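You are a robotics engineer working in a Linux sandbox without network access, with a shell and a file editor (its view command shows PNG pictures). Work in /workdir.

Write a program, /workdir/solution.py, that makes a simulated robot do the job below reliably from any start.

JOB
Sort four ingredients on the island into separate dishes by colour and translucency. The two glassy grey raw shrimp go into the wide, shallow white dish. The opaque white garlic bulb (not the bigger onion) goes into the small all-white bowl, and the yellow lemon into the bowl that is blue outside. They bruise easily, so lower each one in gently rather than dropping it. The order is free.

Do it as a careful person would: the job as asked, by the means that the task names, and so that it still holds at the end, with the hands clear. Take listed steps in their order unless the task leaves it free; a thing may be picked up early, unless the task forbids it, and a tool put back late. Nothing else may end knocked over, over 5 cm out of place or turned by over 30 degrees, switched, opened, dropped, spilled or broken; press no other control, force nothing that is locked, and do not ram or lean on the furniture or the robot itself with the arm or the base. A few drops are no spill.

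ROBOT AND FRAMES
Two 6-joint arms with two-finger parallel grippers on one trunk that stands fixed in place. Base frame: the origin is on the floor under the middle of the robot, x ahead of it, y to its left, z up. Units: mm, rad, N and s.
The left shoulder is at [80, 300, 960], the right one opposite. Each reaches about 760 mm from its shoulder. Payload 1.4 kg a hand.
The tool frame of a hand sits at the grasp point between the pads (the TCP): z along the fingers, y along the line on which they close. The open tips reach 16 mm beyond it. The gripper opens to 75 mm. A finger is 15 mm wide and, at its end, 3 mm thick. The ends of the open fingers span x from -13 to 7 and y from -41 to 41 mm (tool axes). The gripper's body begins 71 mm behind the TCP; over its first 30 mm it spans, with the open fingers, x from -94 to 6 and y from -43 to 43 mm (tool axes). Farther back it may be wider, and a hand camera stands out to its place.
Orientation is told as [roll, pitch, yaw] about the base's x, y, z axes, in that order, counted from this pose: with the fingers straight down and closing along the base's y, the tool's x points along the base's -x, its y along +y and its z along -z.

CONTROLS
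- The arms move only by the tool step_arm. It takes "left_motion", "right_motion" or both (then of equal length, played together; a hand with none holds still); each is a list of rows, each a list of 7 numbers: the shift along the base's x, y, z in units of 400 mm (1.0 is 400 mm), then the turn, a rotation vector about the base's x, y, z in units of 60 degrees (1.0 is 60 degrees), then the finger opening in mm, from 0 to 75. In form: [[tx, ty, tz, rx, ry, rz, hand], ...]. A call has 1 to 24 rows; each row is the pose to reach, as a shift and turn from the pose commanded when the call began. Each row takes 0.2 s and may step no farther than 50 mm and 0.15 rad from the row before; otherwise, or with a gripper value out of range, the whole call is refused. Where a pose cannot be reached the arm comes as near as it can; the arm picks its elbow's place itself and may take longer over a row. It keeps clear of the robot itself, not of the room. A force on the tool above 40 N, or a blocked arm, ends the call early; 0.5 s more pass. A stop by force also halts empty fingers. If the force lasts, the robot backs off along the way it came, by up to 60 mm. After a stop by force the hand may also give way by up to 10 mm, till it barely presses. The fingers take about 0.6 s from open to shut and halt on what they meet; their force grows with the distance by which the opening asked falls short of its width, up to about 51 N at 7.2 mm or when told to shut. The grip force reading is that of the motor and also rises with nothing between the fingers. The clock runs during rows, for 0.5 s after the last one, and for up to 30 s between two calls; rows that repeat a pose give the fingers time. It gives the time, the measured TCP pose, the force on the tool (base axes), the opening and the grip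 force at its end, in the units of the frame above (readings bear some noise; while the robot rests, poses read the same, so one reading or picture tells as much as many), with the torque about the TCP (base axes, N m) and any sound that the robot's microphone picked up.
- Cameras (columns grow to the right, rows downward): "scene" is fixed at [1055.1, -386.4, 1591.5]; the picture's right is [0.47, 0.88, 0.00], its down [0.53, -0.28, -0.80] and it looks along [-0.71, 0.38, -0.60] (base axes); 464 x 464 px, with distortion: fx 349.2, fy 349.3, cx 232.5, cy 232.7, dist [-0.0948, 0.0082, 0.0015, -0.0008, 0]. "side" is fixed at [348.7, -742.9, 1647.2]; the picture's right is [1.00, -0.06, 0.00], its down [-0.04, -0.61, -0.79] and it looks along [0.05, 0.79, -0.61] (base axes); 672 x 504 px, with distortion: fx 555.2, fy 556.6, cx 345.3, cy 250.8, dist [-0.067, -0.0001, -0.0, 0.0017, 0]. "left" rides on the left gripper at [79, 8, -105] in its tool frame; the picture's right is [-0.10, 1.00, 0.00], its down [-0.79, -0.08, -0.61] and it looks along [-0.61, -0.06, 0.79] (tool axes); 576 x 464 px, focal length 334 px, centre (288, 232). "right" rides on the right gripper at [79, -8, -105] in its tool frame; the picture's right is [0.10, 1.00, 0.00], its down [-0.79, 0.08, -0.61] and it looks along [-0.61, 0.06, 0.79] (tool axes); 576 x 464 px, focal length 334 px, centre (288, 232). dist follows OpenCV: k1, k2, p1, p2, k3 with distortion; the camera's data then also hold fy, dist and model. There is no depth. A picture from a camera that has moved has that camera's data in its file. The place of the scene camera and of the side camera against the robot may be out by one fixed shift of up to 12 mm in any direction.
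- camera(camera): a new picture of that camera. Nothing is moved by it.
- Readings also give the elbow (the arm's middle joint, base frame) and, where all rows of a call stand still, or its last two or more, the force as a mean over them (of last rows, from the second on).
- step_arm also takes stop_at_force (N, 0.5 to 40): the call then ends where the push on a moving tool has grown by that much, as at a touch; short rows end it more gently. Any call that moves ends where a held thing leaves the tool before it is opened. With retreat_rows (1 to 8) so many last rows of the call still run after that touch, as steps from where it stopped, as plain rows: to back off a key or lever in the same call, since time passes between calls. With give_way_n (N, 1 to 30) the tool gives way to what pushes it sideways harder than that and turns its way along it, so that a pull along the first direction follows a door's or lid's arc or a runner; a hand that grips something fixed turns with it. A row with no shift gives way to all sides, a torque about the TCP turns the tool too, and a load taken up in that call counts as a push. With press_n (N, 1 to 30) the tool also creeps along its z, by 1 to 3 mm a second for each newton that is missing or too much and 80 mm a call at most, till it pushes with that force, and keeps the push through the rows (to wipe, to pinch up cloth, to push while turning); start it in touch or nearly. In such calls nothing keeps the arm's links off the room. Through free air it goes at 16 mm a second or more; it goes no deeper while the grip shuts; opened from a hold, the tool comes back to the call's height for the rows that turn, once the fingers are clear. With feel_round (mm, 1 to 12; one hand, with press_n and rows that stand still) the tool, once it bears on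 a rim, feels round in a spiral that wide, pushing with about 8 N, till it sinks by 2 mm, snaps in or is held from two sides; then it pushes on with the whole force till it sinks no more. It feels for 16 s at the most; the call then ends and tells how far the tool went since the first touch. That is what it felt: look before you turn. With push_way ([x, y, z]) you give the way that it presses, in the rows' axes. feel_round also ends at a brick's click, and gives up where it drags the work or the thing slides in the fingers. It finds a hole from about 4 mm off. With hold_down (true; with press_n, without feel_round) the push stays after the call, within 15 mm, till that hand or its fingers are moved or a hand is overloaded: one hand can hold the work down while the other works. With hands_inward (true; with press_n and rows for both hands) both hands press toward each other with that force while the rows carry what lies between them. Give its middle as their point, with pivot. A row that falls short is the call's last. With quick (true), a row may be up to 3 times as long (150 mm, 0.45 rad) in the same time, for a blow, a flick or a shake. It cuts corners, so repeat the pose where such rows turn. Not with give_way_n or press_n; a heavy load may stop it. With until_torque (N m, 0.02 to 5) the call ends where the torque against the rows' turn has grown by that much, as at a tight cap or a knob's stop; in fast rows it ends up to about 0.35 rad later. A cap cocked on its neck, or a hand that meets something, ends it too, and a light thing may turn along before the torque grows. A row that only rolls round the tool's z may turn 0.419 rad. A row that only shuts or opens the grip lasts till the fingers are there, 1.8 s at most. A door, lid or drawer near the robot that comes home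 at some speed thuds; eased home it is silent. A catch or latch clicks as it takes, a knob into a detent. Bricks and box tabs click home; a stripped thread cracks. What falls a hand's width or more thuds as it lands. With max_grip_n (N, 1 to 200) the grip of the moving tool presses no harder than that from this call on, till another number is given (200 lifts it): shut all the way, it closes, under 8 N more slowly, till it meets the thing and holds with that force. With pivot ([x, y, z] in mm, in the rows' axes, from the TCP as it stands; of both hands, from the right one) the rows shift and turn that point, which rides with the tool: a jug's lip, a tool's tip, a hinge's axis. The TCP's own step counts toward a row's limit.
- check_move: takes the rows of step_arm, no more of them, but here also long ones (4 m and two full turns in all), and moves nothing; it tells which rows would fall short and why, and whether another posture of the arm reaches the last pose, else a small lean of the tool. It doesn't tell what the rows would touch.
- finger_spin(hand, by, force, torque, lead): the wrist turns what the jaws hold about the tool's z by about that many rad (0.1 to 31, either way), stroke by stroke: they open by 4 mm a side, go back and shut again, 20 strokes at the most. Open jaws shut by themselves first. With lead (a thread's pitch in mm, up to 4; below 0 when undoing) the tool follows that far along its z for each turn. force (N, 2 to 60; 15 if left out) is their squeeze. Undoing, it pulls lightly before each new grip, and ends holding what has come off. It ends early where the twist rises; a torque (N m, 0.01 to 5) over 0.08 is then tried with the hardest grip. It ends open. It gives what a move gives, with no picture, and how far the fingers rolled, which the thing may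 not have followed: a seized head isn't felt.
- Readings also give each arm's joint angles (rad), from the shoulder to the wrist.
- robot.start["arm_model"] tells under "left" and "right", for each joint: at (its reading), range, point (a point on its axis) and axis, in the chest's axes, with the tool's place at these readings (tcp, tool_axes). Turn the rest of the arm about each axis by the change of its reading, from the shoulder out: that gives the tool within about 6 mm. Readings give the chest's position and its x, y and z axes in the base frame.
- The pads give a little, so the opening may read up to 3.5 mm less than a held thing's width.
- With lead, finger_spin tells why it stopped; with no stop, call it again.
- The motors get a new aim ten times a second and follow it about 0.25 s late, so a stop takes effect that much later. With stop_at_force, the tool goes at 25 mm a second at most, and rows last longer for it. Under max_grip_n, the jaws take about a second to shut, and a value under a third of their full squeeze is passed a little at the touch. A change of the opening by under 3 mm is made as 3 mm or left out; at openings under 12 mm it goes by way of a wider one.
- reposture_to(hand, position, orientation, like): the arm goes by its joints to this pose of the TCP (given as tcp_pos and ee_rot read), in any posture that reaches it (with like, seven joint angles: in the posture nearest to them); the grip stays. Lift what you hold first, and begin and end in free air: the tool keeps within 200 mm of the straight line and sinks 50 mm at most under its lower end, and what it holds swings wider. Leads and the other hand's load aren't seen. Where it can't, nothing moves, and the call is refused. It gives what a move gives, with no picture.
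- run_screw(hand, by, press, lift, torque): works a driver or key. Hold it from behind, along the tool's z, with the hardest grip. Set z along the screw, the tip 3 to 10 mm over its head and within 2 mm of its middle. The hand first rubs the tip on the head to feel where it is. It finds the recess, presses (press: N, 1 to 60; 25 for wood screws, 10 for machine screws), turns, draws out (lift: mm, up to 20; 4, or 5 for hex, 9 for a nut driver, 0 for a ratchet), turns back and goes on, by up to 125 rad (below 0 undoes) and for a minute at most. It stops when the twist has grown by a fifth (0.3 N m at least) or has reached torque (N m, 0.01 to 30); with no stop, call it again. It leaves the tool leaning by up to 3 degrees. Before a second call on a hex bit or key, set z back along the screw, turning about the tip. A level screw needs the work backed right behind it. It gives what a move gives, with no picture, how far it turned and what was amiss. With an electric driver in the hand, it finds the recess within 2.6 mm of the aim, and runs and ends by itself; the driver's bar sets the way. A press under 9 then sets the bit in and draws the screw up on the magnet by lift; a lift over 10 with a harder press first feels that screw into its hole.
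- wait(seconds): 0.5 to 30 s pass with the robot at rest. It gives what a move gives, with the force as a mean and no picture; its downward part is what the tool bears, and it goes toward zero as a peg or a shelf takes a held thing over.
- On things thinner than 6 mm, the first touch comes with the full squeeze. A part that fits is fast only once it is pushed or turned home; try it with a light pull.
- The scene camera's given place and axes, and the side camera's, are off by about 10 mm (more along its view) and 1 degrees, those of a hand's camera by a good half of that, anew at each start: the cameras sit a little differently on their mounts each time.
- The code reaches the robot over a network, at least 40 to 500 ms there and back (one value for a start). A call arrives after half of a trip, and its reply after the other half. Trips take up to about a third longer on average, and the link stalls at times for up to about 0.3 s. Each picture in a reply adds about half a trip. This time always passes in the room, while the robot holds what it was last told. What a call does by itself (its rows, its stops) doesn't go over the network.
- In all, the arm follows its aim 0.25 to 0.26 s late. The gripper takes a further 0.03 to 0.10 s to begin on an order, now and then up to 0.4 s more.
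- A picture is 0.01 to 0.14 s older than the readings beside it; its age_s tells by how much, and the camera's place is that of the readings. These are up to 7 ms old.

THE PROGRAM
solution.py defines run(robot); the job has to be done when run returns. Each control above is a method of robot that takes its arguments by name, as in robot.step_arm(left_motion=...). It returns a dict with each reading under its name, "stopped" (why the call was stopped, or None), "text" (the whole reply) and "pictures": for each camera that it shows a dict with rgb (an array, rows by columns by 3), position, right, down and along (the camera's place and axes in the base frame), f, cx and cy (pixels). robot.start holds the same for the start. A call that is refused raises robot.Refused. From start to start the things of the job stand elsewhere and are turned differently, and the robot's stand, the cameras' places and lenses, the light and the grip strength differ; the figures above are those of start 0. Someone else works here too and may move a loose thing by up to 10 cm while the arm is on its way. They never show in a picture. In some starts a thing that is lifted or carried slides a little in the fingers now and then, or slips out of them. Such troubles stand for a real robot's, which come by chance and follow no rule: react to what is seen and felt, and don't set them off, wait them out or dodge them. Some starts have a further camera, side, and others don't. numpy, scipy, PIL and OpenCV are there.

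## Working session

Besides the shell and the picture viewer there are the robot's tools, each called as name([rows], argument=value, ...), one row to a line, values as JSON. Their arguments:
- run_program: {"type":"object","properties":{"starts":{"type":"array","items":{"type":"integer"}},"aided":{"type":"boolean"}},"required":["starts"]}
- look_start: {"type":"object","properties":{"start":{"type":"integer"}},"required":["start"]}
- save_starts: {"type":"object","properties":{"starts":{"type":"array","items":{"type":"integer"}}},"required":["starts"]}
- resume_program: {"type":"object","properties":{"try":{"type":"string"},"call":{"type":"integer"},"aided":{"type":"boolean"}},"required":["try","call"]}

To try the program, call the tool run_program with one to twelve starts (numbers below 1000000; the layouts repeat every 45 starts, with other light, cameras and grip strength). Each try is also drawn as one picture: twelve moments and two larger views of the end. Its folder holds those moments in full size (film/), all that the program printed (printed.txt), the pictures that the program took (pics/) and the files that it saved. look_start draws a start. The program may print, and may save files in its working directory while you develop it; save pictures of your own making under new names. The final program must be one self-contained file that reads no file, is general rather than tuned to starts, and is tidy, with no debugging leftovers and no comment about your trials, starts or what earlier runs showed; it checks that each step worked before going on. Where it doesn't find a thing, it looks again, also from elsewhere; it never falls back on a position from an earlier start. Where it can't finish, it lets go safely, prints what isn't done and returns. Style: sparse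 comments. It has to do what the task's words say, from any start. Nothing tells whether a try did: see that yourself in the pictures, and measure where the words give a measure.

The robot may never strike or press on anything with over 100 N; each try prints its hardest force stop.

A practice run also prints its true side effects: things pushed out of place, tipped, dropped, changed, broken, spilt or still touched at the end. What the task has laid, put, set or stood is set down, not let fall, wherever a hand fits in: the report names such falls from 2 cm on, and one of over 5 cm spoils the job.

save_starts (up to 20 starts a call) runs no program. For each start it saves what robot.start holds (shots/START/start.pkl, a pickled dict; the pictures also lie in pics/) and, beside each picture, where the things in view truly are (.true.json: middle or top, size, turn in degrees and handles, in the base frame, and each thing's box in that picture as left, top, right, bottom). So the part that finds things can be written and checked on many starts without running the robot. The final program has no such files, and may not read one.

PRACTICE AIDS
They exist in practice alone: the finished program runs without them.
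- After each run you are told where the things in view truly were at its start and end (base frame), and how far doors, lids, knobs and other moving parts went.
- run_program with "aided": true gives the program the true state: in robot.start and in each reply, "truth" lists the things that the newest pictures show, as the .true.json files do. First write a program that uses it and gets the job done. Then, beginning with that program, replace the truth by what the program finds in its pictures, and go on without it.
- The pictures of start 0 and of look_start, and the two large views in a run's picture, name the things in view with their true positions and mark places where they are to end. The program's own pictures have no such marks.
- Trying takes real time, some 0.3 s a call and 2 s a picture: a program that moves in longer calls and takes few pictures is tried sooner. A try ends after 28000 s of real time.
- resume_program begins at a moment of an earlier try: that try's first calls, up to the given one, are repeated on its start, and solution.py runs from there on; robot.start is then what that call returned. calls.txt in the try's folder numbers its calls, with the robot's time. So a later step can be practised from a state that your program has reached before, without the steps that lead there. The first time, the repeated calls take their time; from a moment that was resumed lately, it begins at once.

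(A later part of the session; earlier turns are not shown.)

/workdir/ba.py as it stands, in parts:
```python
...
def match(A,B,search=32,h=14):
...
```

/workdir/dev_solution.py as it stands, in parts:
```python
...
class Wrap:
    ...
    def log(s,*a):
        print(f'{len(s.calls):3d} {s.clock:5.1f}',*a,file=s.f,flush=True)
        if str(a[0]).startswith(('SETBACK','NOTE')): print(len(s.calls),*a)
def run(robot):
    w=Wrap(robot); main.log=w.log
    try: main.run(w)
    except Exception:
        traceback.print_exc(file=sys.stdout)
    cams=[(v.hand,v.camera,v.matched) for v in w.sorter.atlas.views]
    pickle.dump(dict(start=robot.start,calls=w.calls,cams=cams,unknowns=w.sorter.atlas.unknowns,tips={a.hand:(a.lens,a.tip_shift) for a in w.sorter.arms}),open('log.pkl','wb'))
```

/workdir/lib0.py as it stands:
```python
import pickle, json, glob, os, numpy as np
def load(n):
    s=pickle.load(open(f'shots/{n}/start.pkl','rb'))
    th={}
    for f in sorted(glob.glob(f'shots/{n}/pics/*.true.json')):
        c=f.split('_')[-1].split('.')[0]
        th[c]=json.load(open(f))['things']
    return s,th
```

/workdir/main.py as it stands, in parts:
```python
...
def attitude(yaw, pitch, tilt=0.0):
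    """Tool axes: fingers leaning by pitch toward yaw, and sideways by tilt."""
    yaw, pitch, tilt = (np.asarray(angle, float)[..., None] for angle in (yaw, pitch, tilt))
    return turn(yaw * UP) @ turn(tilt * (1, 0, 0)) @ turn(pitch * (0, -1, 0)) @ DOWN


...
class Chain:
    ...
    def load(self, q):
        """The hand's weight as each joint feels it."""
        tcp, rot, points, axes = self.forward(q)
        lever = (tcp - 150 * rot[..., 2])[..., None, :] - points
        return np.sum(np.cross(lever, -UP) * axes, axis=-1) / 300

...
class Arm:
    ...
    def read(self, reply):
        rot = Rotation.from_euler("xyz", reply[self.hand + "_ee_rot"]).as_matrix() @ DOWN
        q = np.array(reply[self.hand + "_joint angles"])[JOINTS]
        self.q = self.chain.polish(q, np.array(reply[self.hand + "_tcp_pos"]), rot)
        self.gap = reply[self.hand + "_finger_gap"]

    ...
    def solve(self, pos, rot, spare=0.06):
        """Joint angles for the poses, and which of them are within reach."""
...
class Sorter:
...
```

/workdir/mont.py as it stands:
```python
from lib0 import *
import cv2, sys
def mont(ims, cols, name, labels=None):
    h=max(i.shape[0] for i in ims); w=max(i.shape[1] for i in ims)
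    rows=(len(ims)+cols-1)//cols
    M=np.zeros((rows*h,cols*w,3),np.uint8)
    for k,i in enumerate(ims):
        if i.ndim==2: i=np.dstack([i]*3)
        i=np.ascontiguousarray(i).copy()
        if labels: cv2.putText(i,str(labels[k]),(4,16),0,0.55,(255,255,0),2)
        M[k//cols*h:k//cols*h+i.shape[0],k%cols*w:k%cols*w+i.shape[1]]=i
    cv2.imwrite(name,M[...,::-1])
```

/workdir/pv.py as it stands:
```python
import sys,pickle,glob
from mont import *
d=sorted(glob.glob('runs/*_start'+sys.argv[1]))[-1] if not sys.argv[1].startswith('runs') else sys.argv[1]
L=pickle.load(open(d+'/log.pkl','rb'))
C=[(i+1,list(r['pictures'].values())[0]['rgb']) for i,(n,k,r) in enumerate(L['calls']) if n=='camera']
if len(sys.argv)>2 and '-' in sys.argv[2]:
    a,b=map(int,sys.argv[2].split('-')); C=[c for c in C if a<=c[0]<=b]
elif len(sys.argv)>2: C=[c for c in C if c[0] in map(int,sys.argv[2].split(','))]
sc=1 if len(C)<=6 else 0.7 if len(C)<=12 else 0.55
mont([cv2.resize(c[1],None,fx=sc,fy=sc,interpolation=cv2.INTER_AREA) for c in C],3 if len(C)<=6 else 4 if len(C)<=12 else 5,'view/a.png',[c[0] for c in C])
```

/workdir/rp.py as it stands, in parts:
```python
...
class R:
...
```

```bash
cd /workdir && for s in 46 57 61 63; do ls runs/010_start$s; tail -4 runs/010_start$s/log.txt | cut -c1-170; done; free -m; dmesg 2>/dev/null | tail -5; awk '{if ($2-p>8) print prev "\n   -> " $0; p=$2; prev=$0}' runs/010_start47/log.txt | cut -c1-150; cat runs/010_start47/printed.txt | head; tail -3 runs/010_start47/calls.txt
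```

```text
log.txt
pics
printed.txt
solution.py
 82 174.8   crept [-0.  -0.2 -0.2]
 83 177.8   drive r 3 [ 358.5 -260.2  930.8] miss [ 1.1 -0.2  1.7] F [-1.2, -0.4, 0.3] gap 54.0 12.5 
 84 180.6   drive r 9 [ 349.1 -260.9  975.7] miss [-0.2 -0.9 -6.9] F [0.0, -0.1, -2.0] gap 54.0 12.1 
 85 185.0   drive r 17 [ 573.4 -280.4 1053.3] miss [-1.9  0.4  1.3] F [-6.9, 0.2, -4.4] gap 54.0 12.9 
log.txt
pics
printed.txt
solution.py
 48  90.8   crept [-0.4 -0.1  0.7]
 49  92.5   drive l 3 [438.7 114.6 935.9] miss [-1.  -1.   3.8] F [-3.0, 0.1, 0.1] gap 27.9 0.0 
 50  94.8   drive l 8 [433.2 117.4 987. ] miss [-0.5 -0.1 -2.3] F [-3.2, 0.7, -2.5] gap 27.9 0.2 
 51  99.9   drive l 8 [ 350.   142.7 1106. ] miss [ 2.8 -0.6 -4. ] F [0.9, 0.9, -1.9] gap 75.0 0.2 
log.txt
pics
printed.txt
solution.py
 81 158.6   release [ 659.2 -262.3  941.2] [ 8.   0.5 32.1] [  0. -39.   4.] 3.4
 82 161.8   drive r 5 [ 649.3 -259.1 1020.7] miss [-3.9  3.6  2.5] F [2.0, 0.6, 1.7] gap 54.8 12.6 
 83 163.3   drive r 3 [ 650.7 -261.  1015.1] miss [-4.9  3.8 -1.6] F [-11.9, 0.4, -5.3] gap 54.8 12.7 
 83 163.3   crept [-2.6  1.7 -3.1]
log.txt
pics
printed.txt
solution.py
 50  87.7   drive r 3 [504.8 -98.  995.8] miss [28.6 14.5  3.8] F [2.9, 2.2, -0.6] gap 17.6 4.3 
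 50  87.7   crept [17.9  7.4  6.3]
 51  87.7   rim dish not seen 0.39625741991001573
 52  91.5   drive r 12 [505.1 -96.7 941.4] miss [13.8  7.   1.9] F [-12.6, -5.4, -5.4] gap 17.6 4.4 
               total        used        free      shared  buff/cache   available
Mem:            3984         339        3202          13         666        3645
Swap:              0           0           0
 29  40.2   grip [362.3 293.5 928.5] [  0. -10.  15.] 1.5
   ->  30  67.6   drive l 6 [ 344.1  273.8 1040.5] miss [-2.6  0.4  0.5] F [-1.9, 1.5, -0.5] gap 74.9 0.1 
 73 149.4   grip [ 380.5 -424.3  931.4] [ -0. -20. -15.] 2.4
   ->  74 158.7   drive r 17 [ 359.3 -411.1 1039.5] miss [ 0.7  0.1 -0.5] F [0.3, -0.2, 0.5] gap 74.9 0.0 
104 225.4   crept [-1.3  0.6  3.2]
   -> 105 235.5   drive l 11 [541.5 256.6 951.3] miss [-0.2  1.   7.5] F [1.1, 0.6, 0.7] gap 74.9 0.0 
105 235.5   drive l 11 [541.5 256.6 951.3] miss [-0.2  1.   7.5] F [1.1, 0.6, 0.7] gap 74.9 0.0 
   -> 106 253.9   drive l 3 [541.9 255.1 943.8] miss [-0.1  0.5  7. ] F [-1.7, 1.0, 0.2] gap 74.9 0.0 
106 253.9   drive l 3 [541.9 255.1 943.8] miss [-0.1  0.5  7. ] F [-1.7, 1.0, 0.2] gap 74.9 0.0 
   -> 107 285.3   drive l 3 [542.4 254.3 941.1] miss [ 0.3 -0.2  6.6] F [0.0, 0.0, 1.3] gap 74.9 0.1 
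121 321.4 s step_arm
122 322.3 s camera
123 327.4 s step_arm
```

```bash
cd /workdir && sed -n '/shrimp \[/,$p' runs/010_start63/log.txt | cut -c1-170; cat > t_mem.py <<'E'
import sys,pickle,resource,time,numpy as np,main as M
L=pickle.load(open(sys.argv[1]+'/log.pkl','rb'))
print('base',resource.getrusage(0).ru_maxrss/1e3)
class Rob:
    start=L['start']; i=0; Refused=RuntimeError; t=time.process_time()
    def nxt(s,n):
        c=L['calls'][s.i]; s.i+=1; assert c[0]==n,(s.i,n)
        dt=time.process_time()-s.t
        if dt>1.0: print(s.i,n,round(dt,1),resource.getrusage(0).ru_maxrss/1e3)
        s.t=time.process_time()
        return c[2]
    def step_arm(s,**k): return s.nxt('step_arm')
    def camera(s,**k): return s.nxt('camera')
M.run(Rob())
print('peak',resource.getrusage(0).ru_maxrss/1e3,time.process_time())
E
python3 t_mem.py runs/010_start47
```

```text
 31  36.0 shrimp [([404.0, -257.0], 0.9), ([473.0, 108.0], 0.89), ([558.0, 341.0], 0.67), ([541.0, 442.0], 0.61)]
 31  36.0 garlic [([514.0, -288.0], 0.89)]
 31  36.0 lemon [([417.0, 264.0], 0.91)]
 31  36.0 vessels {'white bowl': ([666.3, -295.4], 0.87), 'blue bowl': ([694.6, 211.9], 0.81), 'dish': ([513.2, -51.5], 0.78)} jars [[503.0, -600.0], [533.0, -530.0]]
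 31  36.0 == shrimp right [ 404. -257.  916.]
 31  36.0   grip [ 407.5 -268.9  928.5] [ -0. -10.  47.] 5.0
 32  59.2   drive r 9 [ 389.2 -262.4 1041.1] miss [-1.1 -1.7  1.1] F [-0.3, -0.6, 0.0] gap 75.2 0.0 
 33  59.2   spot shrimp [([-1.2, -0.8, 0.0], 1, 0, 0.88)]
 33  59.2   grip [ 406.6 -269.6  928.5] [  0. -10.  48.] 5.2
 34  62.3   drive r 5 [ 404.1 -270.3  963.8] miss [-0.6  1.4  3.5] F [-1.9, 1.2, 1.1] gap 75.2 0.0 
 35  62.3   spot shrimp [([-0.1, -0.5, 0.0], 3, 1, 0.83)]
 35  62.3   grip [ 407.  -270.   928.5] [  0. -10.  50.] 5.6
 36  64.6   drive r 3 [ 405.1 -271.5  962.3] miss [-0.1  0.6  1.9] F [2.0, 1.0, 2.2] gap 48.0 0.0 
 36  64.6   crept [-0.1  0.6  1.9]
 37  66.5   drive r 7 [ 407.9 -270.5  937.2] miss [ 0.9 -0.3  4.7] F [-0.2, -0.2, 1.8] gap 48.0 0.0 
 38  67.7   drive r 3 [ 407.1 -269.6  932.1] miss [0.7 0.3 4.8] F [-1.6, 0.8, 0.3] gap 48.0 0.0 
 39  68.9   drive r 3 [ 406.8 -269.9  930. ] miss [0.5 0.2 4.9] F [-0.2, 0.3, 1.6] gap 48.0 0.0 
 40  70.0   drive r 3 [ 406.8 -269.7  929.3] miss [0.4 0.4 5.1] F [-0.1, 0.4, 1.6] gap 48.0 0.1 
 40  70.0   crept [-0.2  0.3  0.8]
 41  73.2   drive r 3 [ 406.5 -269.8  927.1] miss [0.1 0.3 2.9] F [-0.6, -0.6, 1.1] gap 17.6 4.2 
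 42  75.2   drive r 7 [ 403.6 -270.7  954.3] miss [-1.6  1.4 -6. ] F [-1.3, -0.1, -1.8] gap 17.6 3.9 
 43  78.9   drive r 16 [ 500.2  -51.6 1030.3] miss [ 0.8 -0.9  3.3] F [-10.1, -6.4, -5.8] gap 17.6 4.2 
 44  78.9   rim dish [2.6 0.6] 0.68
 44  78.9   release [ 492.4 -102.9  935.4] [-20.  -40.   14.6] [ 0. -8. 14.] 2.1
 45  81.9   drive r 6 [494.5 -99.6 992.5] miss [7.6 5.7 3. ] F [3.6, 0.8, 1.0] gap 17.6 4.4 
 46  83.0   drive r 3 [499.1 -99.5 990.1] miss [16.8  9.3  2.2] F [-9.0, -3.0, -5.5] gap 17.6 4.5 
 47  84.2   drive r 3 [ 497.6 -100.1  988.4] miss [20.7 11.4  0.4] F [-3.7, -1.1, -3.1] gap 17.6 4.1 
 48  85.4   drive r 3 [504.7 -97.1 994.9] miss [26.8 14.2  5.7] F [0.7, 0.9, -0.8] gap 17.6 3.9 
 49  86.5   drive r 3 [ 495.2 -101.3  981.3] miss [19.7 11.3 -5.7] F [5.7, 3.0, 0.4] gap 17.6 3.7 
 50  87.7   drive r 3 [504.8 -98.  995.8] miss [28.6 14.5  3.8] F [2.9, 2.2, -0.6] gap 17.6 4.3 
 50  87.7   crept [17.9  7.4  6.3]
 51  87.7   rim dish not seen 0.39625741991001573
 52  91.5   drive r 12 [505.1 -96.7 941.4] miss [13.8  7.   1.9] F [-12.6, -5.4, -5.4] gap 17.6 4.4 
base 130.344
30 step_arm 18.4 330.744
74 step_arm 1.1 420.732
113 step_arm 1.8 482.256
peak 501.368 41.327582173
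```

```bash
cd /workdir && cat > t5.py <<'E'
from rp import *
r=R(47); a=r.arms['right']; r.S.atlas.unknowns[:]=0; a.tip_shift*=0
print(a.chain.low,a.chain.high, a.chain.points)
for p in (8,11,14,20):
  for z in (935,990):
    q,ok=a.solve(np.array([[487,-106.,z]]),M.attitude(np.radians([14.]),np.radians([p])))
    print(p,z,q.round(2),ok)
E
python3 t5.py
```

```text
[-2.58309    -1.53589     0.44012797 -1.53589     0.03491    -2.05949   ] [3.01942 2.05949 3.05433 1.53589 3.10669 2.05949] [[  59.9 -300.1  919. ]
 [  76.1 -311.9  959.9]
 [  81.1 -315.6 1223.8]
 [ 280.5 -461.6 1274.7]
 [ 312.7 -485.2 1200.9]
 [ 281.  -461.9 1165.4]]
8 935 [[0.42 0.96 0.58 1.46 1.6  0.17]] [ True]
8 990 [[0.42 1.11 0.5  1.48 1.59 0.17]] [False]
11 935 [[0.42 0.85 0.78 1.32 1.6  0.17]] [ True]
11 990 [[0.42 1.   0.5  1.48 1.6  0.17]] [False]
14 935 [[0.43 0.77 0.93 1.21 1.61 0.18]] [ True]
14 990 [[0.43 0.9  0.5  1.48 1.61 0.18]] [False]
20 935 [[0.43 0.64 1.16 1.   1.63 0.18]] [ True]
20 990 [[0.43 0.68 0.87 1.25 1.63 0.18]] [ True]
```

```bash
cd /workdir && cat > t6.py <<'E'
import glob,pickle,re,numpy as np
np.set_printoptions(suppress=True,linewidth=200)
rows=[]
for d in sorted(glob.glob('runs/009*')+glob.glob('runs/010*')):
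    try: L=pickle.load(open(d+'/log.pkl','rb'))
    except Exception: continue
    for l in open(d+'/log.txt'):
        m=re.match(r'\s*(\d+)\s+\S+\s+drive (\w) \d+ \[(.*?)\] miss \[(.*?)\]',l)
        if m:
            i=int(m[1]); h={'l':'left','r':'right'}[m[2]]; r=L['calls'][i-1][2]
            q=np.array(r[h+'_joint angles'])[[0,1,3,4,5,6]]; miss=np.array(m[4].split(),float)
            rows.append((d[5:],i,q,miss,np.array(m[3].split(),float)))
print(len(rows))
for key,n in ((lambda r:-np.linalg.norm(r[3][:2]),8),(lambda r:-r[2][3],14),(lambda r:r[2][2],12)):
    for r in sorted(rows,key=key)[:n]: print(r[0],r[1],r[2].round(2),r[3],r[4])
    print()
E
python3 t6.py
```

```text
1422
010_start60 113 [0.09 0.74 0.83 0.66 1.6  0.04] [-7.4  2.9 -7.1] [ 672.8  249.5 1044.9]
010_start55 101 [0.05 0.95 0.63 0.94 1.56 0.04] [ 7.   1.7 13.7] [ 644.6 -271.8  944.4]
010_start53 114 [0.   0.73 0.78 0.79 1.58 0.  ] [-6.6  2.8 -6.4] [ 648.7  298.  1045.6]
009_start5 106 [-0.16  0.65  0.8   0.83  1.63 -0.03] [-6.8  2.1 -5.9] [ 613.2  391.4 1046.1]
009_start41 112 [ 0.36  0.7   0.9   0.55  1.6  -0.04] [-5.3  4.4 -7.3] [ 632.    84.6 1044.7]
009_start37 117 [-0.01  0.66  0.9   0.7   1.56 -0.03] [-5.9  3.5 -7. ] [ 640.4  300.4 1045. ]
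010_start58 113 [ 0.06  0.65  0.84  0.87  1.57 -0.03] [-6.4  2.3 -5.8] [ 610.9  267.8 1046.2]
009_start22 113 [0.13 0.91 0.61 0.7  1.56 0.03] [-6.6 -0.9 -3.6] [ 692.8  209.6 1021.1]

009_start3 45 [ 0.44  0.95  0.59  1.48  1.52 -0.13] [0.2 0.1 3. ] [475.  -99.6 935.7]
010_start52 16 [0.52 0.3  0.98 1.48 1.68 0.24] [-1.6 -1.1  1.7] [ 378.5  118.9 1101.8]
009_start3 46 [ 0.44  0.95  0.6   1.48  1.52 -0.13] [0.1 0.4 4.1] [474.8 -99.4 935.6]
010_start54 25 [0.02 0.5  0.72 1.48 1.74 0.18] [-2.6 -2.3  1.6] [ 477.4 -302.3 1101.6]
009_start3 47 [ 0.44  0.95  0.6   1.48  1.52 -0.13] [0.2 0.4 3.8] [474.9 -99.5 934.2]
009_start3 48 [ 0.44  0.95  0.6   1.48  1.52 -0.13] [0.2 0.4 3.8] [474.9 -99.5 934.2]
010_start55 32 [0.4  0.51 0.91 1.48 1.69 0.93] [ 0.2 -1.6  3.1] [ 440.  -128.9 1043.1]
009_start3 44 [ 0.44  0.92  0.61  1.48  1.52 -0.13] [0.1 0.3 4.7] [475.  -99.3 942.6]
009_start3 14 [0.51 0.32 0.97 1.47 1.64 0.21] [-0.9  0.5  0.6] [ 379.2 -119.4 1100.6]
009_start5 97 [-0.68  0.35  1.12  1.47  1.92  1.34] [ 0.5 -3.1  1.8] [ 346.6  540.6 1041.8]
010_start53 53 [ 0.69  0.5   0.68  1.47  1.58 -0.  ] [ 4.7  0.8 -4.9] [ 390.3  -28.  1105.1]
010_start60 28 [0.33 0.53 0.69 1.47 1.63 0.1 ] [1.5 3.8 0.6] [ 481.5  163.8 1100.6]
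009_start3 20 [-0.1   0.15  1.16  1.47  1.67  0.28] [ 0.8  0.9 -2.3] [ 380.8 -339.1 1107.7]
009_start41 1 [-0.01  0.08  1.6   1.47  1.58 -0.01] [-1.1  0.9 -3.9] [ 304.6  302.9 1016.1]

009_start14 50 [0.54 1.02 0.44 1.38 1.6  0.02] [-0.3  0.6  4.6] [506.2 -51.5 937.8]
010_start52 52 [ 0.58  1.04  0.44  1.31  1.55 -0.03] [-0.9  0.9 -3.5] [507.   -2.5 935.2]
009_start41 93 [-0.26  1.08  0.44  0.85  1.57  0.08] [-0.6  1.1  4.1] [ 662.8 -460.7  945.8]
010_start54 100 [0.1  1.09 0.44 0.96 1.64 0.01] [-2.7  0.2 -4.2] [ 665.  -248.   938.8]
010_start54 126 [ 0.04  1.04  0.46  0.79  1.57 -0.01] [ 3.9 -1.6 13.9] [695.9 285.4 963.8]
010_start49 114 [-0.25  1.13  0.46  0.53  1.57 -0.04] [-0.9 -2.5 -6.8] [724.8 460.8 971.6]
010_start52 48 [ 0.58  1.03  0.46  1.27  1.56 -0.03] [1.1 2.  1.1] [511.6   1.2 934.1]
010_start53 121 [-0.01  1.13  0.46  0.6   1.56 -0.  ] [-3.8 -0.1 -9. ] [735.5 304.3 953.6]
009_start14 132 [ 0.11  1.15  0.46  0.39  1.58 -0.  ] [ 4.9 -1.2 11.9] [760.5 223.1 988.5]
009_start3 72 [ 0.67  0.88  0.46  1.4   1.57 -0.04] [ 0.4 -1.   6. ] [450.4  -4.6 993.1]
009_start41 94 [-0.26  1.08  0.47  0.83  1.57  0.08] [1.1 0.6 2.1] [ 664.5 -461.4  941.2]
009_start14 49 [0.53 1.01 0.47 1.36 1.6  0.02] [0.4 0.6 0.5] [506.9 -51.5 933.7]
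```

```bash
cd /workdir && for s in 55 54 60 52; do echo == $s; sed -n '/== garlic/,$p' runs/010_start$s/log.txt | awk '/release/{f=1} f{print} /spot/{f=0}' | cut -c1-130; done
```

```text
== 55
 92 192.5   release [ 642.1 -272.6  941.1] [ 0.   0.  31.7] [ -0. -33.   3.] 1.7
 93 195.9   drive r 5 [ 631.7 -270.3 1022. ] miss [-4.4  2.6  3.9] F [-4.5, 1.1, -2.2] gap 53.6 11.3 
 94 198.3   drive r 3 [ 633.6 -271.7 1017. ] miss [-5.1  2.8  1.2] F [-7.2, -1.0, -2.5] gap 53.6 11.1 
 94 198.3   crept [-2.5  1.2 -1.1]
 95 198.3   rim white bowl [-2.2 -0.7] 0.75
 96 203.5   drive r 15 [ 640.4 -271.8  948.6] miss [-1.6  0.7  3.1] F [1.5, 0.2, 1.3] gap 53.6 11.4 
 97 218.9   drive r 3 [ 641.5 -272.   948. ] miss [-1.3  0.9  6.8] F [-5.2, 0.8, -0.5] gap 53.6 11.3 
 98 250.2   drive r 3 [ 644.4 -272.4  946.7] miss [1.3 0.8 9.4] F [2.6, 0.0, 3.9] gap 53.6 11.3 
 99 252.1   drive r 3 [ 645.4 -272.1  944.5] miss [ 3.8  1.2 10.3] F [-6.3, -0.1, -1.0] gap 53.4 11.0 
100 253.8   drive r 3 [ 644.9 -272.5  944.5] miss [ 5.4  1.  12.1] F [10.3, 0.6, 5.3] gap 53.6 11.4 
101 255.3   drive r 3 [ 644.6 -271.8  944.4] miss [ 7.   1.7 13.7] F [7.3, 0.6, 4.5] gap 53.4 10.8 
101 255.3   crept [2.7 0.7 2.9]
102 257.0   drive r 3 [ 641.1 -272.2  936.8] miss [3.5 1.3 6.2] F [1.3, 0.3, 1.2] gap 62.4 0.0 
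103 260.1   drive r 11 [ 636.  -272.9 1006.6] miss [  0.2  -0.1 -11.9] F [1.5, 0.9, -1.7] gap 62.4 0.0 
104 262.7   drive r 8 [ 511.9 -271.1 1105.5] miss [ 5.  -0.5 -4.5] F [3.8, -1.0, 2.0] gap 75.0 0.0 
105 262.7   spot garlic [([3.6, -0.6, -6.0], -2, 0, 0.84)]
119 295.6   release [740.5 286.  959.8] [ 8.  -0.2 50. ] [ -0. -60.  -1.] 18.2
120 299.9   drive l 7 [ 730.6  284.  1020.1] miss [-3.9 -2.2 -9.7] F [9.1, -0.1, 2.9] gap 54.8 11.2 
121 302.1   drive l 3 [ 732.6  285.  1020.3] miss [ -4.1  -2.5 -15.4] F [-1.6, 0.0, -1.4] gap 54.8 11.5 
122 303.5   drive l 3 [ 734.2  286.7 1020.9] miss [ -3.5  -1.5 -20.6] F [9.1, -0.6, -0.2] gap 54.8 11.9 
123 305.1   drive l 3 [ 735.2  286.7 1022.2] miss [ -2.5  -1.1 -24.7] F [3.8, 0.1, -1.3] gap 54.8 12.0 
124 306.6   drive l 3 [ 735.1  286.6 1025.3] miss [ -2.1  -0.9 -26.1] F [1.3, 0.1, -1.6] gap 54.8 11.2 
124 306.6   crept [ 0.5  0.4 -4.5]
125 306.6   rim blue bowl not seen 0.0
126 312.1   drive l 18 [736.5 285.6 955.8] miss [-3.9 -0.4 -8. ] F [-0.3, 0.4, -0.1] gap 54.8 11.4 
127 313.6   drive l 3 [738.7 285.6 955.4] miss [ -4.1  -0.7 -10.9] F [0.5, 0.0, 0.0] gap 54.8 11.6 
128 315.2   drive l 3 [739.5 286.6 957.8] miss [ -4.3   0.  -11.1] F [7.6, 0.7, 0.9] gap 54.8 11.4 
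128 315.2   crept [-1.   0.6 -2. ]
129 316.7   drive l 3 [741.3 285.6 957.7] miss [ -2.6  -1.  -11.2] F [0.1, 0.1, -0.8] gap 63.6 0.1 
130 319.6   drive l 9 [ 736.1  285.1 1017. ] miss [  1.6  -1.  -12.8] F [-0.8, 0.6, -1.9] gap 63.6 0.0 
131 322.8   drive l 10 [ 560.8  282.8 1104.7] miss [ 5.6  0.5 -5.3] F [3.7, -0.3, 0.8] gap 74.8 0.2 
132 322.8   spot lemon [([29.4, -3.7, -11.5], -3, 0, 0.9)]
== 54
 94 198.6   release [ 666.  -247.7  942.1] [12.   1.  36.2] [  0. -42.   5.] 9.4
 95 203.8   drive r 6 [ 657.  -246.7 1016.6] miss [-3.1  1.5  1.5] F [-1.1, -0.3, -0.4] gap 56.6 12.8 
 95 203.8   crept [-3.1  1.5  1.5]
 96 203.8   rim white bowl [-1.9 -2.4] 0.71
 97 208.7   drive r 14 [ 665.4 -247.4  946. ] miss [-0.7  0.3 -0.1] F [0.4, 0.1, 0.5] gap 56.6 13.0 
 98 210.2   drive r 3 [ 665.9 -247.4  946. ] miss [-0.5  0.5  2.3] F [0.1, 0.4, 0.1] gap 56.6 13.0 
 99 219.2   drive r 3 [ 663.8 -247.7  939.3] miss [-2.6  0.5 -2.1] F [8.3, 0.9, 1.6] gap 56.6 12.7 
100 232.6   drive r 3 [ 665.  -248.   938.8] miss [-2.7  0.2 -4.2] F [1.5, -0.8, 1.3] gap 56.6 13.6 
101 264.0   drive r 3 [ 665.7 -248.   944.7] miss [-2.4  0.  -0.2] F [-14.0, -1.5, -4.2] gap 56.6 12.6 
102 266.0   drive r 3 [ 667.3 -248.   945.4] miss [-1.  -0.2  2.1] F [-8.7, -0.5, -1.8] gap 56.6 13.3 
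102 266.0   crept [ 1.3 -0.3  3.4]
103 267.6   drive r 3 [ 669.1 -247.2  948.3] miss [0.8 0.6 4.9] F [5.0, 0.8, 2.2] gap 65.7 0.1 
104 270.6   drive r 10 [ 660.8 -248.1 1006. ] miss [ 0.7  0.2 -9. ] F [-3.3, -1.2, -1.8] gap 65.7 0.1 
105 273.4   drive r 9 [ 517.6 -253.1 1106.6] miss [ 1.8 -0.1 -3.4] F [1.8, -0.3, 0.5] gap 74.5 0.1 
106 273.4   spot garlic [([2.7, 2.8, -10.6], -5, 0, 0.79)]
120 306.2   release [690.9 286.2 946.4] [ 8.  -0.2 39.8] [  0. -42.  -1.] 4.4
121 310.1   drive l 5 [ 682.2  284.3 1005.5] miss [ -2.7  -2.  -17.9] F [16.3, -0.2, 3.8] gap 54.3 11.1 
122 311.9   drive l 3 [ 683.3  285.4 1010.4] miss [ -2.9  -2.2 -23.8] F [-2.0, -0.6, -3.2] gap 54.3 11.3 
123 313.4   drive l 3 [ 683.8  285.7 1022.6] miss [ -3.   -2.4 -19.6] F [6.7, 0.6, 0.6] gap 54.3 11.6 
123 313.4   crept [-1.1 -0.6 -0.9]
124 313.4   rim blue bowl [-4.   1.9] 0.75
125 319.0   drive l 18 [686.4 285.1 946.6] miss [-3.6 -1.2 -3.6] F [-2.7, 0.1, -1.2] gap 54.3 10.9 
126 320.5   drive l 3 [695.9 285.4 963.8] miss [ 3.9 -1.6 13.9] F [-12.8, 1.0, -3.0] gap 54.3 11.0 
127 322.1   drive l 3 [688.5 285.7 947.2] miss [ 0.3 -1.8  7.8] F [-12.9, 0.2, -3.9] gap 54.3 10.9 
127 322.1   crept [-1.5 -0.6  1. ]
128 323.9   drive l 3 [690.2 286.7 942.9] miss [ 2.  -0.8  3.5] F [-9.9, -0.4, -3.0] gap 63.5 0.0 
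129 327.1   drive l 11 [ 685.6  287.  1011.4] miss [  1.8   0.7 -11.6] F [5.2, -0.5, 0.9] gap 63.5 0.1 
130 329.8   drive l 8 [ 544.5  282.8 1103.5] miss [ 3.7  1.6 -6.5] F [6.8, -0.5, 3.7] gap 74.5 0.0 
131 329.8   spot lemon [([6.4, -0.4, -4.0], 1, 0, 0.88)]
== 60
 90 208.1   release [ 696.  -174.9  941.4] [15.7  3.1 36.5] [ -0. -48.  11.] 11.4
 91 243.0   drive r 6 [ 686.9 -175.4 1015.3] miss [-3.2  0.6  0.9] F [7.4, 1.7, 4.0] gap 54.5 13.2 
 91 243.0   crept [-3.2  0.6  0.9]
 92 243.0   rim white bowl not seen 0.0
 93 248.9   drive r 15 [ 693.5 -173.8  950.7] miss [-2.3  1.1  5.3] F [-2.8, -0.3, 0.7] gap 54.5 12.4 
 94 250.5   drive r 3 [ 694.4 -173.7  942. ] miss [-2.9  1.8  2.2] F [-4.9, -1.0, -1.0] gap 54.5 12.8 
 95 252.1   drive r 3 [ 695.7 -174.   941.7] miss [-2.5  2.2  2.3] F [-10.7, -1.3, -2.7] gap 54.5 12.7 
 95 252.1   crept [-0.2  0.8  0.3]
 96 254.3   drive r 3 [ 695.4 -174.1  941.9] miss [-2.8  2.1  2.5] F [-4.4, 0.4, -1.1] gap 63.5 0.0 
 97 257.2   drive r 10 [ 690.6 -174.8 1003.3] miss [  0.5   1.2 -11.1] F [4.1, 1.3, 0.6] gap 63.6 0.1 
 98 260.9   drive r 9 [ 522.9 -200.1 1105.5] miss [ 2.1  0.9 -4.5] F [-1.0, -0.4, -2.1] gap 74.7 0.1 
 99 260.9   spot garlic [([7.2, 4.9, -7.8], -12, 0, 0.82)]
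114 295.5   release [768.2 247.8 980.9] [-27.9   2.1  61.7] [ -0. -69.  -4.] 30.6
115 299.9   drive l 7 [ 757.7  246.  1031.6] miss [-4.6 -2.2 -8.3] F [4.0, -0.3, 1.3] gap 52.6 11.1 
116 301.4   drive l 3 [ 761.2  247.7 1036.4] miss [-3.6 -1.9 -8.7] F [-2.3, 0.6, -0.8] gap 52.6 11.4 
116 301.4   crept [-1.  -0.5 -3.6]
117 301.4   rim blue bowl not seen 0.0
118 305.9   drive l 13 [767.  247.  985.6] miss [-1.  -0.8  0.6] F [3.3, -1.0, 1.6] gap 52.6 11.0 
119 308.0   drive l 3 [767.2 247.2 984.1] miss [-1.5 -1.1  2. ] F [0.6, 0.2, 1.1] gap 52.6 10.8 
120 309.6   drive l 3 [767.4 247.3 983.6] miss [-1.9 -1.4  3.3] F [0.3, -1.2, 0.9] gap 52.6 11.7 
121 311.1   drive l 3 [768.2 247.2 983. ] miss [-1.6 -1.8  4.3] F [-2.9, -0.1, 0.4] gap 52.6 10.5 
122 312.7   drive l 3 [768.2 247.5 981.5] miss [-1.5 -1.9  4.1] F [-4.3, -0.2, 0.3] gap 52.6 10.9 
122 312.7   crept [ 0.  -0.3  0.6]
123 314.5   drive l 3 [768.7 247.7 980.8] miss [-1.  -1.7  3.4] F [-3.6, 0.1, -1.5] gap 61.6 0.2 
124 317.4   drive l 9 [ 764.2  247.7 1025.4] miss [  1.9  -0.5 -14.6] F [3.3, -0.2, -0.5] gap 61.6 0.2 
125 320.4   drive l 10 [ 589.8  254.5 1103. ] miss [ 3.9  1.1 -7. ] F [2.4, 0.3, -0.5] gap 74.7 0.1 
126 320.4   spot lemon []
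== 52
 95 263.7   release [ 685.3 -204.3  940.4] [11.9  1.8 34.3] [  0. -45.   9.] 8.4
 96 269.4   drive r 6 [ 677.2 -203.  1013.7] miss [-2.1  2.2 -1.7] F [1.3, 1.6, 0.6] gap 55.0 12.0 
 96 269.4   crept [-2.1  2.2 -1.7]
 97 269.4   rim white bowl [-4.5 -0.7] 0.64
 98 274.9   drive r 15 [ 683.3 -202.9  949.3] miss [-1.9  1.2  4.5] F [-0.9, 0.7, 0.6] gap 55.0 11.6 
 99 277.6   drive r 3 [ 684.2 -202.7  941.7] miss [-2.1  2.2  2.1] F [1.4, 0.3, 1.0] gap 55.0 11.3 
100 279.3   drive r 3 [ 685.  -204.1  941.6] miss [-1.9  1.7  2.5] F [-1.2, 0.0, 0.7] gap 55.0 11.6 
100 279.3   crept [-0.3  0.1  0.8]
101 281.1   drive r 3 [ 685.8 -204.   939.1] miss [-1.1  1.8 -0. ] F [-0.3, 0.4, 1.1] gap 64.0 0.0 
102 284.5   drive r 10 [ 680.6 -204.3 1009.9] miss [ 1.3  0.8 -5.8] F [1.0, 1.2, 0.1] gap 64.0 0.0 
103 287.4   drive r 9 [ 535.  -219.8 1104.6] miss [ 3.3 -0.7 -5.4] F [5.4, 1.2, 2.3] gap 75.0 0.0 
104 287.4   spot garlic [([3.9, 2.4, -6.5], 7, 0, 0.84)]
118 323.3   release [693.2 270.7 946.6] [ 8.  -0.4 40.1] [  0. -45.  -3.] 5.2
119 327.1   drive l 6 [ 680.8  269.5 1018. ] miss [-6.3 -1.4 -5.6] F [-9.6, -0.2, -3.0] gap 54.1 11.1 
120 329.8   drive l 3 [ 686.9  270.2 1019.8] miss [-3.9 -1.7 -7.3] F [-9.2, 0.0, -3.3] gap 54.1 11.1 
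120 329.8   crept [-0.3 -0.8 -3.8]
121 329.8   rim blue bowl not seen 0.4115318128198701
122 335.0   drive l 15 [690.9 269.8 947.3] miss [-2.3 -0.9 -3.4] F [-2.2, -0.6, -0.8] gap 54.1 11.6 
123 336.7   drive l 3 [691.6 270.  947.6] miss [-2.9 -1.3 -2.6] F [2.7, -1.5, 1.3] gap 54.1 11.0 
123 336.7   crept [-1.5 -0.7  1. ]
124 338.6   drive l 3 [693.3 270.1 948.3] miss [-1.2 -1.2 -2. ] F [2.7, -1.2, 0.8] gap 63.1 0.0 
125 341.8   drive l 10 [ 687.6  270.6 1013.3] miss [  0.5  -0.4 -10.3] F [2.2, -0.4, -0.2] gap 63.1 0.0 
126 344.7   drive l 9 [ 547.1  269.  1105.8] miss [ 3.2 -0.1 -4.2] F [5.4, 0.2, 4.0] gap 75.0 0.1 
127 344.7   spot lemon [([16.0, -0.2, -4.6], 0, 0, 0.92)]
```

```bash
cd /workdir && python3 pv.py 49 31,33,36,38,48; python3 - <<'P'
import pickle
L=pickle.load(open('/workdir/runs/010_start49/log.pkl','rb'))
prev=None
for i,(n,k,r) in enumerate(L['calls']):
    t=[(x['centre'],x['yaw'],x['tilt']) for x in r.get('truth',[]) if 'peeled' in x['name'] and x['centre'][1]>300]
    if t and t!=prev: print(i+1,n,t); prev=t
print(L['calls'][43][2]['text'])
P
sed -n '/spot lemon/,$p' runs/010_start49/log.txt | grep -v drive | cut -c1-170 | tail -22
```

```text
1 step_arm [([460.0, 429.0, 916.0], -141.0, 4)]
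32 step_arm [([381.0, 455.0, 916.0], -148.0, 4)]
43 step_arm [([380.0, 455.0, 916.0], -146.0, 2)]
44 step_arm [([378.0, 462.0, 916.0], 177.0, 4)]
155 step_arm [([377.0, 461.0, 916.0], 179.0, 3)]
156 step_arm [([374.0, 460.0, 944.0], 180.0, 3)]
clock: 83.8
left_tcp_pos: [376.6, 439.4, 956.3]
left_ee_rot: [0.1, -0.112, 0.147]
left_ft_force: [-0.4, 0.1, 0.4]
left_wrist_torque: [0.01, 0.0, 0.03]
left_finger_gap: 0.0
left_grasp_force: 10.4
left_joint angles: [-0.353, 0.328, 0.0, 1.525, 1.159, 1.646, -0.204]
left_elbow: [159.1, 336.0, 1209.9]
right_tcp_pos: [267.4, -340.1, 1083.2]
right_ee_rot: [0.052, -0.442, 0.012]
right_ft_force: [0.0, 0.4, -0.1]
right_wrist_torque: [-0.04, -0.02, -0.01]
right_finger_gap: 75.0
right_grasp_force: 0.1
right_joint angles: [-0.272, -0.356, 0.0, 1.705, 1.382, 1.4, -0.262]
right_elbow: [-10.0, -281.1, 1207.0]
left joints allow a turn about the tool's z of: [1.92, -2.269]
chest position: [-0.1, 0.0, 959.9]
chest axes: [[1.0, 0.0, 0.0], [0.0, 1.0, 0.0], [0.0, 0.0, 1.0]]
stopped in row 7 (left hand): the held thing left the tool; the commanded pose is now the measured one
106 264.5   crept [ 0.4  0.3 -6.5]
107 264.5   rim blue bowl not seen 0.0
113 277.4   crept [ 0.7 -0.3  1.1]
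117 284.7   spot lemon [([16.4, 4.5, -14.6], 1, 1, 0.93)]
146 330.8 shrimp [([380.0, 459.0], 0.91), ([511.0, 588.0], 0.64)]
146 330.8 garlic []
146 330.8 lemon []
146 330.8 vessels {'white bowl': ([646.7, -107.4], 0.85), 'blue bowl': ([711.7, 458.2], 0.8), 'dish': ([505.0, 194.3], 0.76)} jars [[487.0, -286.0], [458.0, -356.0], [627
146 330.8 == shrimp left [380. 459. 916.]
146 330.8   grip [379.7 449.5 928.5] [  0. -10.  -3.] 4.3
148 346.3   spot shrimp [([0.2, 0.1, 0.0], 3, 0, 0.92), ([129.1, 134.0, 0.0], -31, 1, 0.72)]
148 346.3   grip [380.4 449.6 928.5] [  0. -10.   0.] 4.5
150 349.8   spot shrimp [([-0.1, -0.1, 0.0], 0, 1, 0.91), ([127.6, 149.1, 0.0], -42, 0, 0.61)]
150 349.8   grip [380.4 449.5 928.5] [ -0. -10.   0.] 4.1
151 352.8   crept [0.5 0.  3.3]
154 357.8   crept [-0.7 -0.3 -0.3]
158 367.9   rim dish [2. 0.] 0.69
158 367.9   release [485.7 165.3 934.3] [-20.  -20.   14.3] [ -0.  -8. -13.] 4.7
159 371.5   crept [-0.3  2.   3.3]
160 371.5   rim dish [-0.1 -0.3] 0.59
163 378.9   crept [-1.2  0.2 -0.1]
167 385.4   spot shrimp [([0.4, 3.7, -1.7], 6, 1, 0.92)]
```

View /workdir/view/a.png

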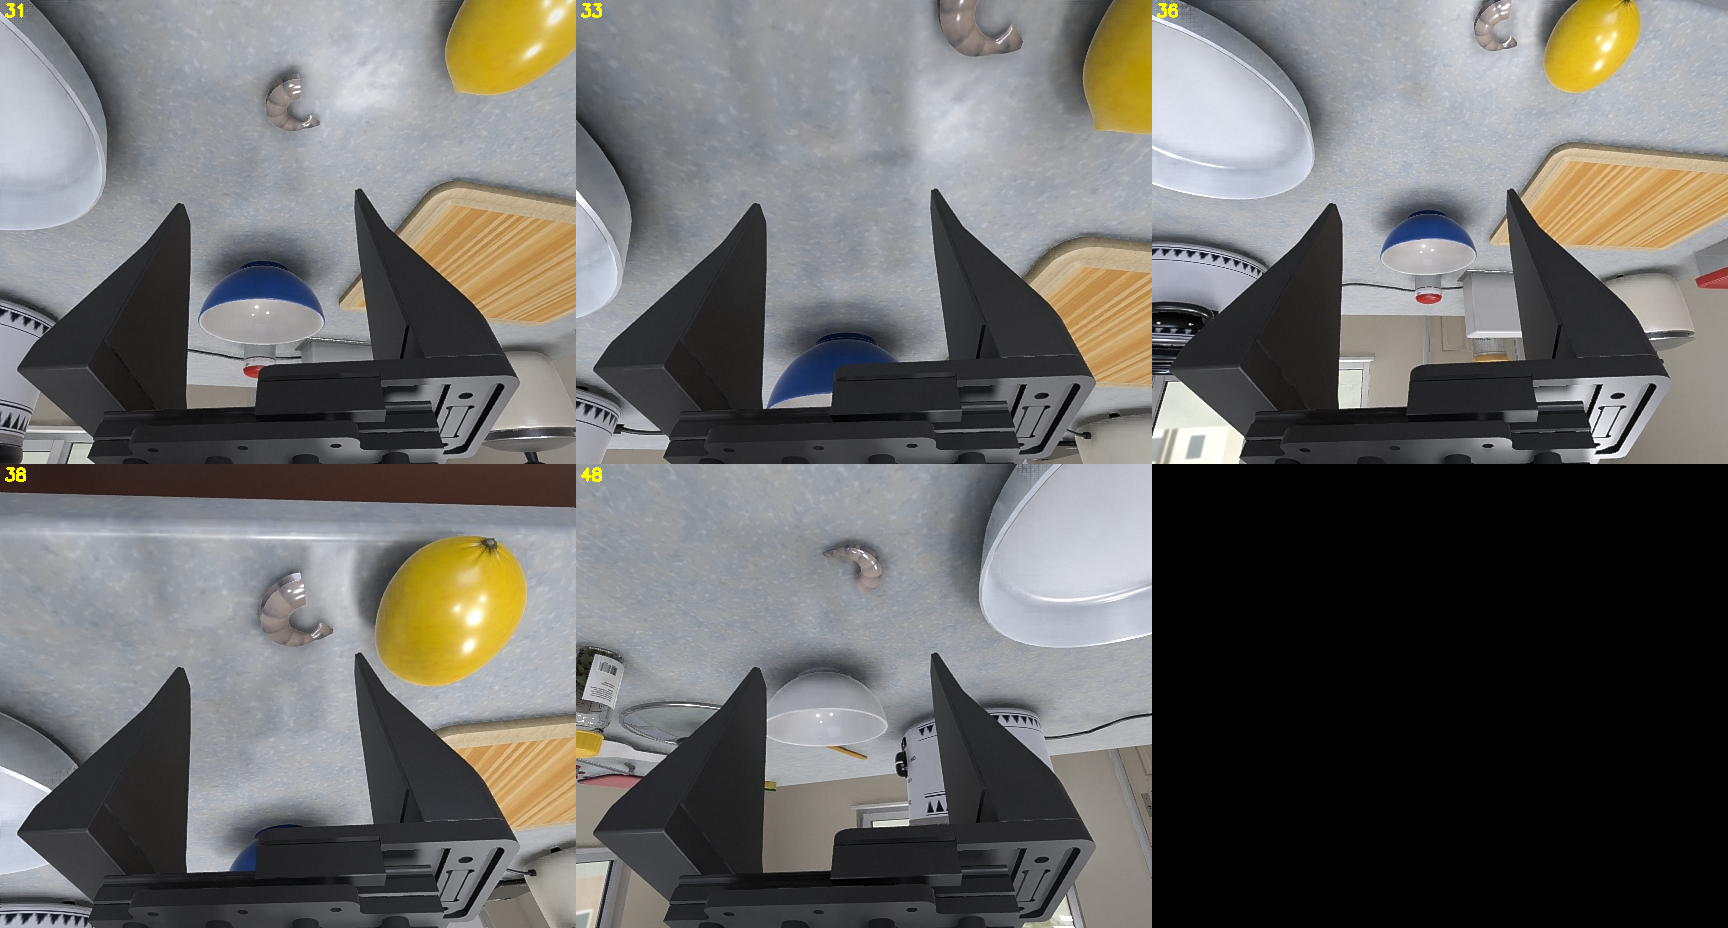

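```bash
cd /workdir && cat > t_slide.py <<'E'
from rp import *
for d in sorted(sum((glob.glob('runs/'+a+'_*') for a in sys.argv[1:]),[])):
    try: L=pickle.load(open(d+'/log.pkl','rb'))
    except Exception: continue
    class Rob: start=L['start']
    S=M.Sorter(Rob); S.atlas.unknowns=L['unknowns'][:38]
    for a in S.arms: a.lens,a.tip_shift=L['tips'][a.hand]
    out=[]; cur={}; prev={}
    for i,(n,k,r) in enumerate(L['calls']):
        if n!='step_arm' or 'truth' not in r: continue
        for a in S.arms:
            a.read(r); tcp,rot=a.pose
            if r[a.hand+'_grasp_force']>1.5 and a.gap>3:
                T=[t for t in r['truth'] if t['name'] in('lemon','garlic bulb','peeled shrimp')]
                if not T: continue
                t=min(T,key=lambda t:np.linalg.norm(t['centre']-tcp))
                if np.linalg.norm(t['centre']-tcp)>60: continue
                loc=(t['centre']-tcp)@rot
                cur.setdefault(a.hand,[]).append((i+1,t['name'][:6],loc,t['tilt'],t['centre'][2]-tcp[2],a.gap))
            elif a.hand in cur: out.append(cur.pop(a.hand))
    print(d[5:],end=' ')
    for o in out:
        locs=np.array([x[2] for x in o]); ch=locs[-1]-locs[0]
        print('|',o[0][1],o[0][0],ch.round().astype(int),'t',o[0][3],o[-1][3],end=' ')
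    print()
E
python3 t_slide.py 007 009 010
```

```text
Traceback (most recent call last):
  File "/workdir/t_slide.py", line 12, in <module>
    a.read(r); tcp,rot=a.pose
                       ^^^^^^
  File "/workdir/main.py", line 868, in pose
    return self.forward(self.q)[:2]
           ~~~~~~~~~~~~^^^^^^^^
  File "/workdir/main.py", line 863, in forward
    offset = self.lens.pos + errors[MOUNT_SHIFT] + mount @ (self.tip_shift - self.lens.pos)
             ^^^^^^^^^^^^^
AttributeError: 'numpy.ndarray' object has no attribute 'pos'
```

```bash
cd /workdir && python3 t_slide.py 009 010
```

```text
009_start14 | peeled 40 [ 5  0 -1] t 3 4 | peeled 78 [ 1  3 -2] t 4 11 | garlic 99 [-1  3 -2] t 0 13 | lemon 122 [  0  -4 -10] t 0 55 
009_start22 | peeled 42 [5 0 0] t 4 8 | peeled 66 [ 2 -3  2] t 3 2 | garlic 89 [-1  6  2] t 0 4 | lemon 109 [-2 -3 -4] t 0 23 
009_start3 | peeled 38 [1 3 1] t 3 5 | peeled 64 [ 2 -1  1] t 3 9 | garlic 84 [1 1 0] t 1 10 | lemon 106 [-3  2 -1] t 0 0 
009_start37 | peeled 43 [ 3  3 -1] t 7 11 | peeled 67 [3 5 2] t 7 26 | garlic 89 [1 2 3] t 0 38 | lemon 115 [2 1 1] t 1 23 
009_start41 | peeled 41 [ 4  0 -2] t 5 9 | peeled 64 [-3 -5  0] t 3 5 | garlic 86 [0 0 2] t 0 17 | lemon 110 [0 0 1] t 0 51 
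009_start5 | peeled 38 [ 1 10  0] t 2 8 | peeled 59 [ 4  6 -3] t 4 11 | garlic 82 [1 2 4] t 0 18 | lemon 104 [-6 12  2] t 0 24 
010_start47 | peeled 39 [-1 -2 -1] t 4 8 | peeled 61 [1 1 1] t 3 8 | garlic 83 [ 0  2 -1] t 0 7 | lemon 109 [ 3 -2 -3] t 1 30 
010_start49 | peeled 43 [0 0 0] t 2 2 | peeled 56 [ 1 -1 -2] t 5 8 | garlic 77 [3 4 0] t 0 20 | lemon 100 [-3  1 -1] t 0 40 | peeled 155 [-2  2  1] t 3 4 
010_start52 | peeled 40 [0 3 2] t 4 4 | peeled 65 [0 0 0] t 4 9 | garlic 92 [-3 -1 -5] t 0 25 | lemon 115 [  5 -14  -4] t 0 23 
010_start53 | peeled 40 [0 1 2] t 7 8 | peeled 65 [ 3 -8 -1] t 3 8 | garlic 89 [-1  3  0] t 0 10 | lemon 112 [-2 -3 -4] t 0 33 
010_start54 | peeled 40 [ 0 -1 -1] t 4 15 | peeled 65 [-1 -3  1] t 6 5 | garlic 91 [ 4  0 -4] t 0 23 | lemon 117 [ 1 -4 -3] t 0 14 
010_start55 | peeled 40 [-2  4  1] t 4 18 | peeled 66 [2 5 0] t 3 4 | garlic 89 [0 3 6] t 0 7 | lemon 116 [ 4 -5 -6] t 0 40 
010_start58 | peeled 40 [0 0 0] t 5 7 | peeled 62 [0 1 1] t 4 3 | garlic 87 [-1  1  1] t 0 21 | lemon 111 [-2 -3  1] t 0 18 
010_start60 | peeled 41 [ 2  0 -2] t 4 13 | peeled 64 [ -1 -18   1] t 4 7 | garlic 87 [-4  5 -6] t 0 28 | lemon 111 [ -8  -1 -14] t 0 49 
```

```bash
cd /workdir && cat > t7.py <<'E'
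from rp import *
from mont import mont
im=[];lab=[]
for st in sys.argv[1:]:
    r=R(st)
    log=open(r.dir+'/log.txt').read().split('\n')
    ids=[int(l.split()[0]) for l in log if ' rim ' in l][2:]
    for i in ids:
        im.append(cv2.resize(r.views[i].rgb,None,fx=0.5,fy=0.5,interpolation=cv2.INTER_AREA)); lab.append(f'{st}:{i}')
mont(im,6,'view/a.png',lab)
E
python3 t7.py 47 52 60 55
```

```text
(no output)
```

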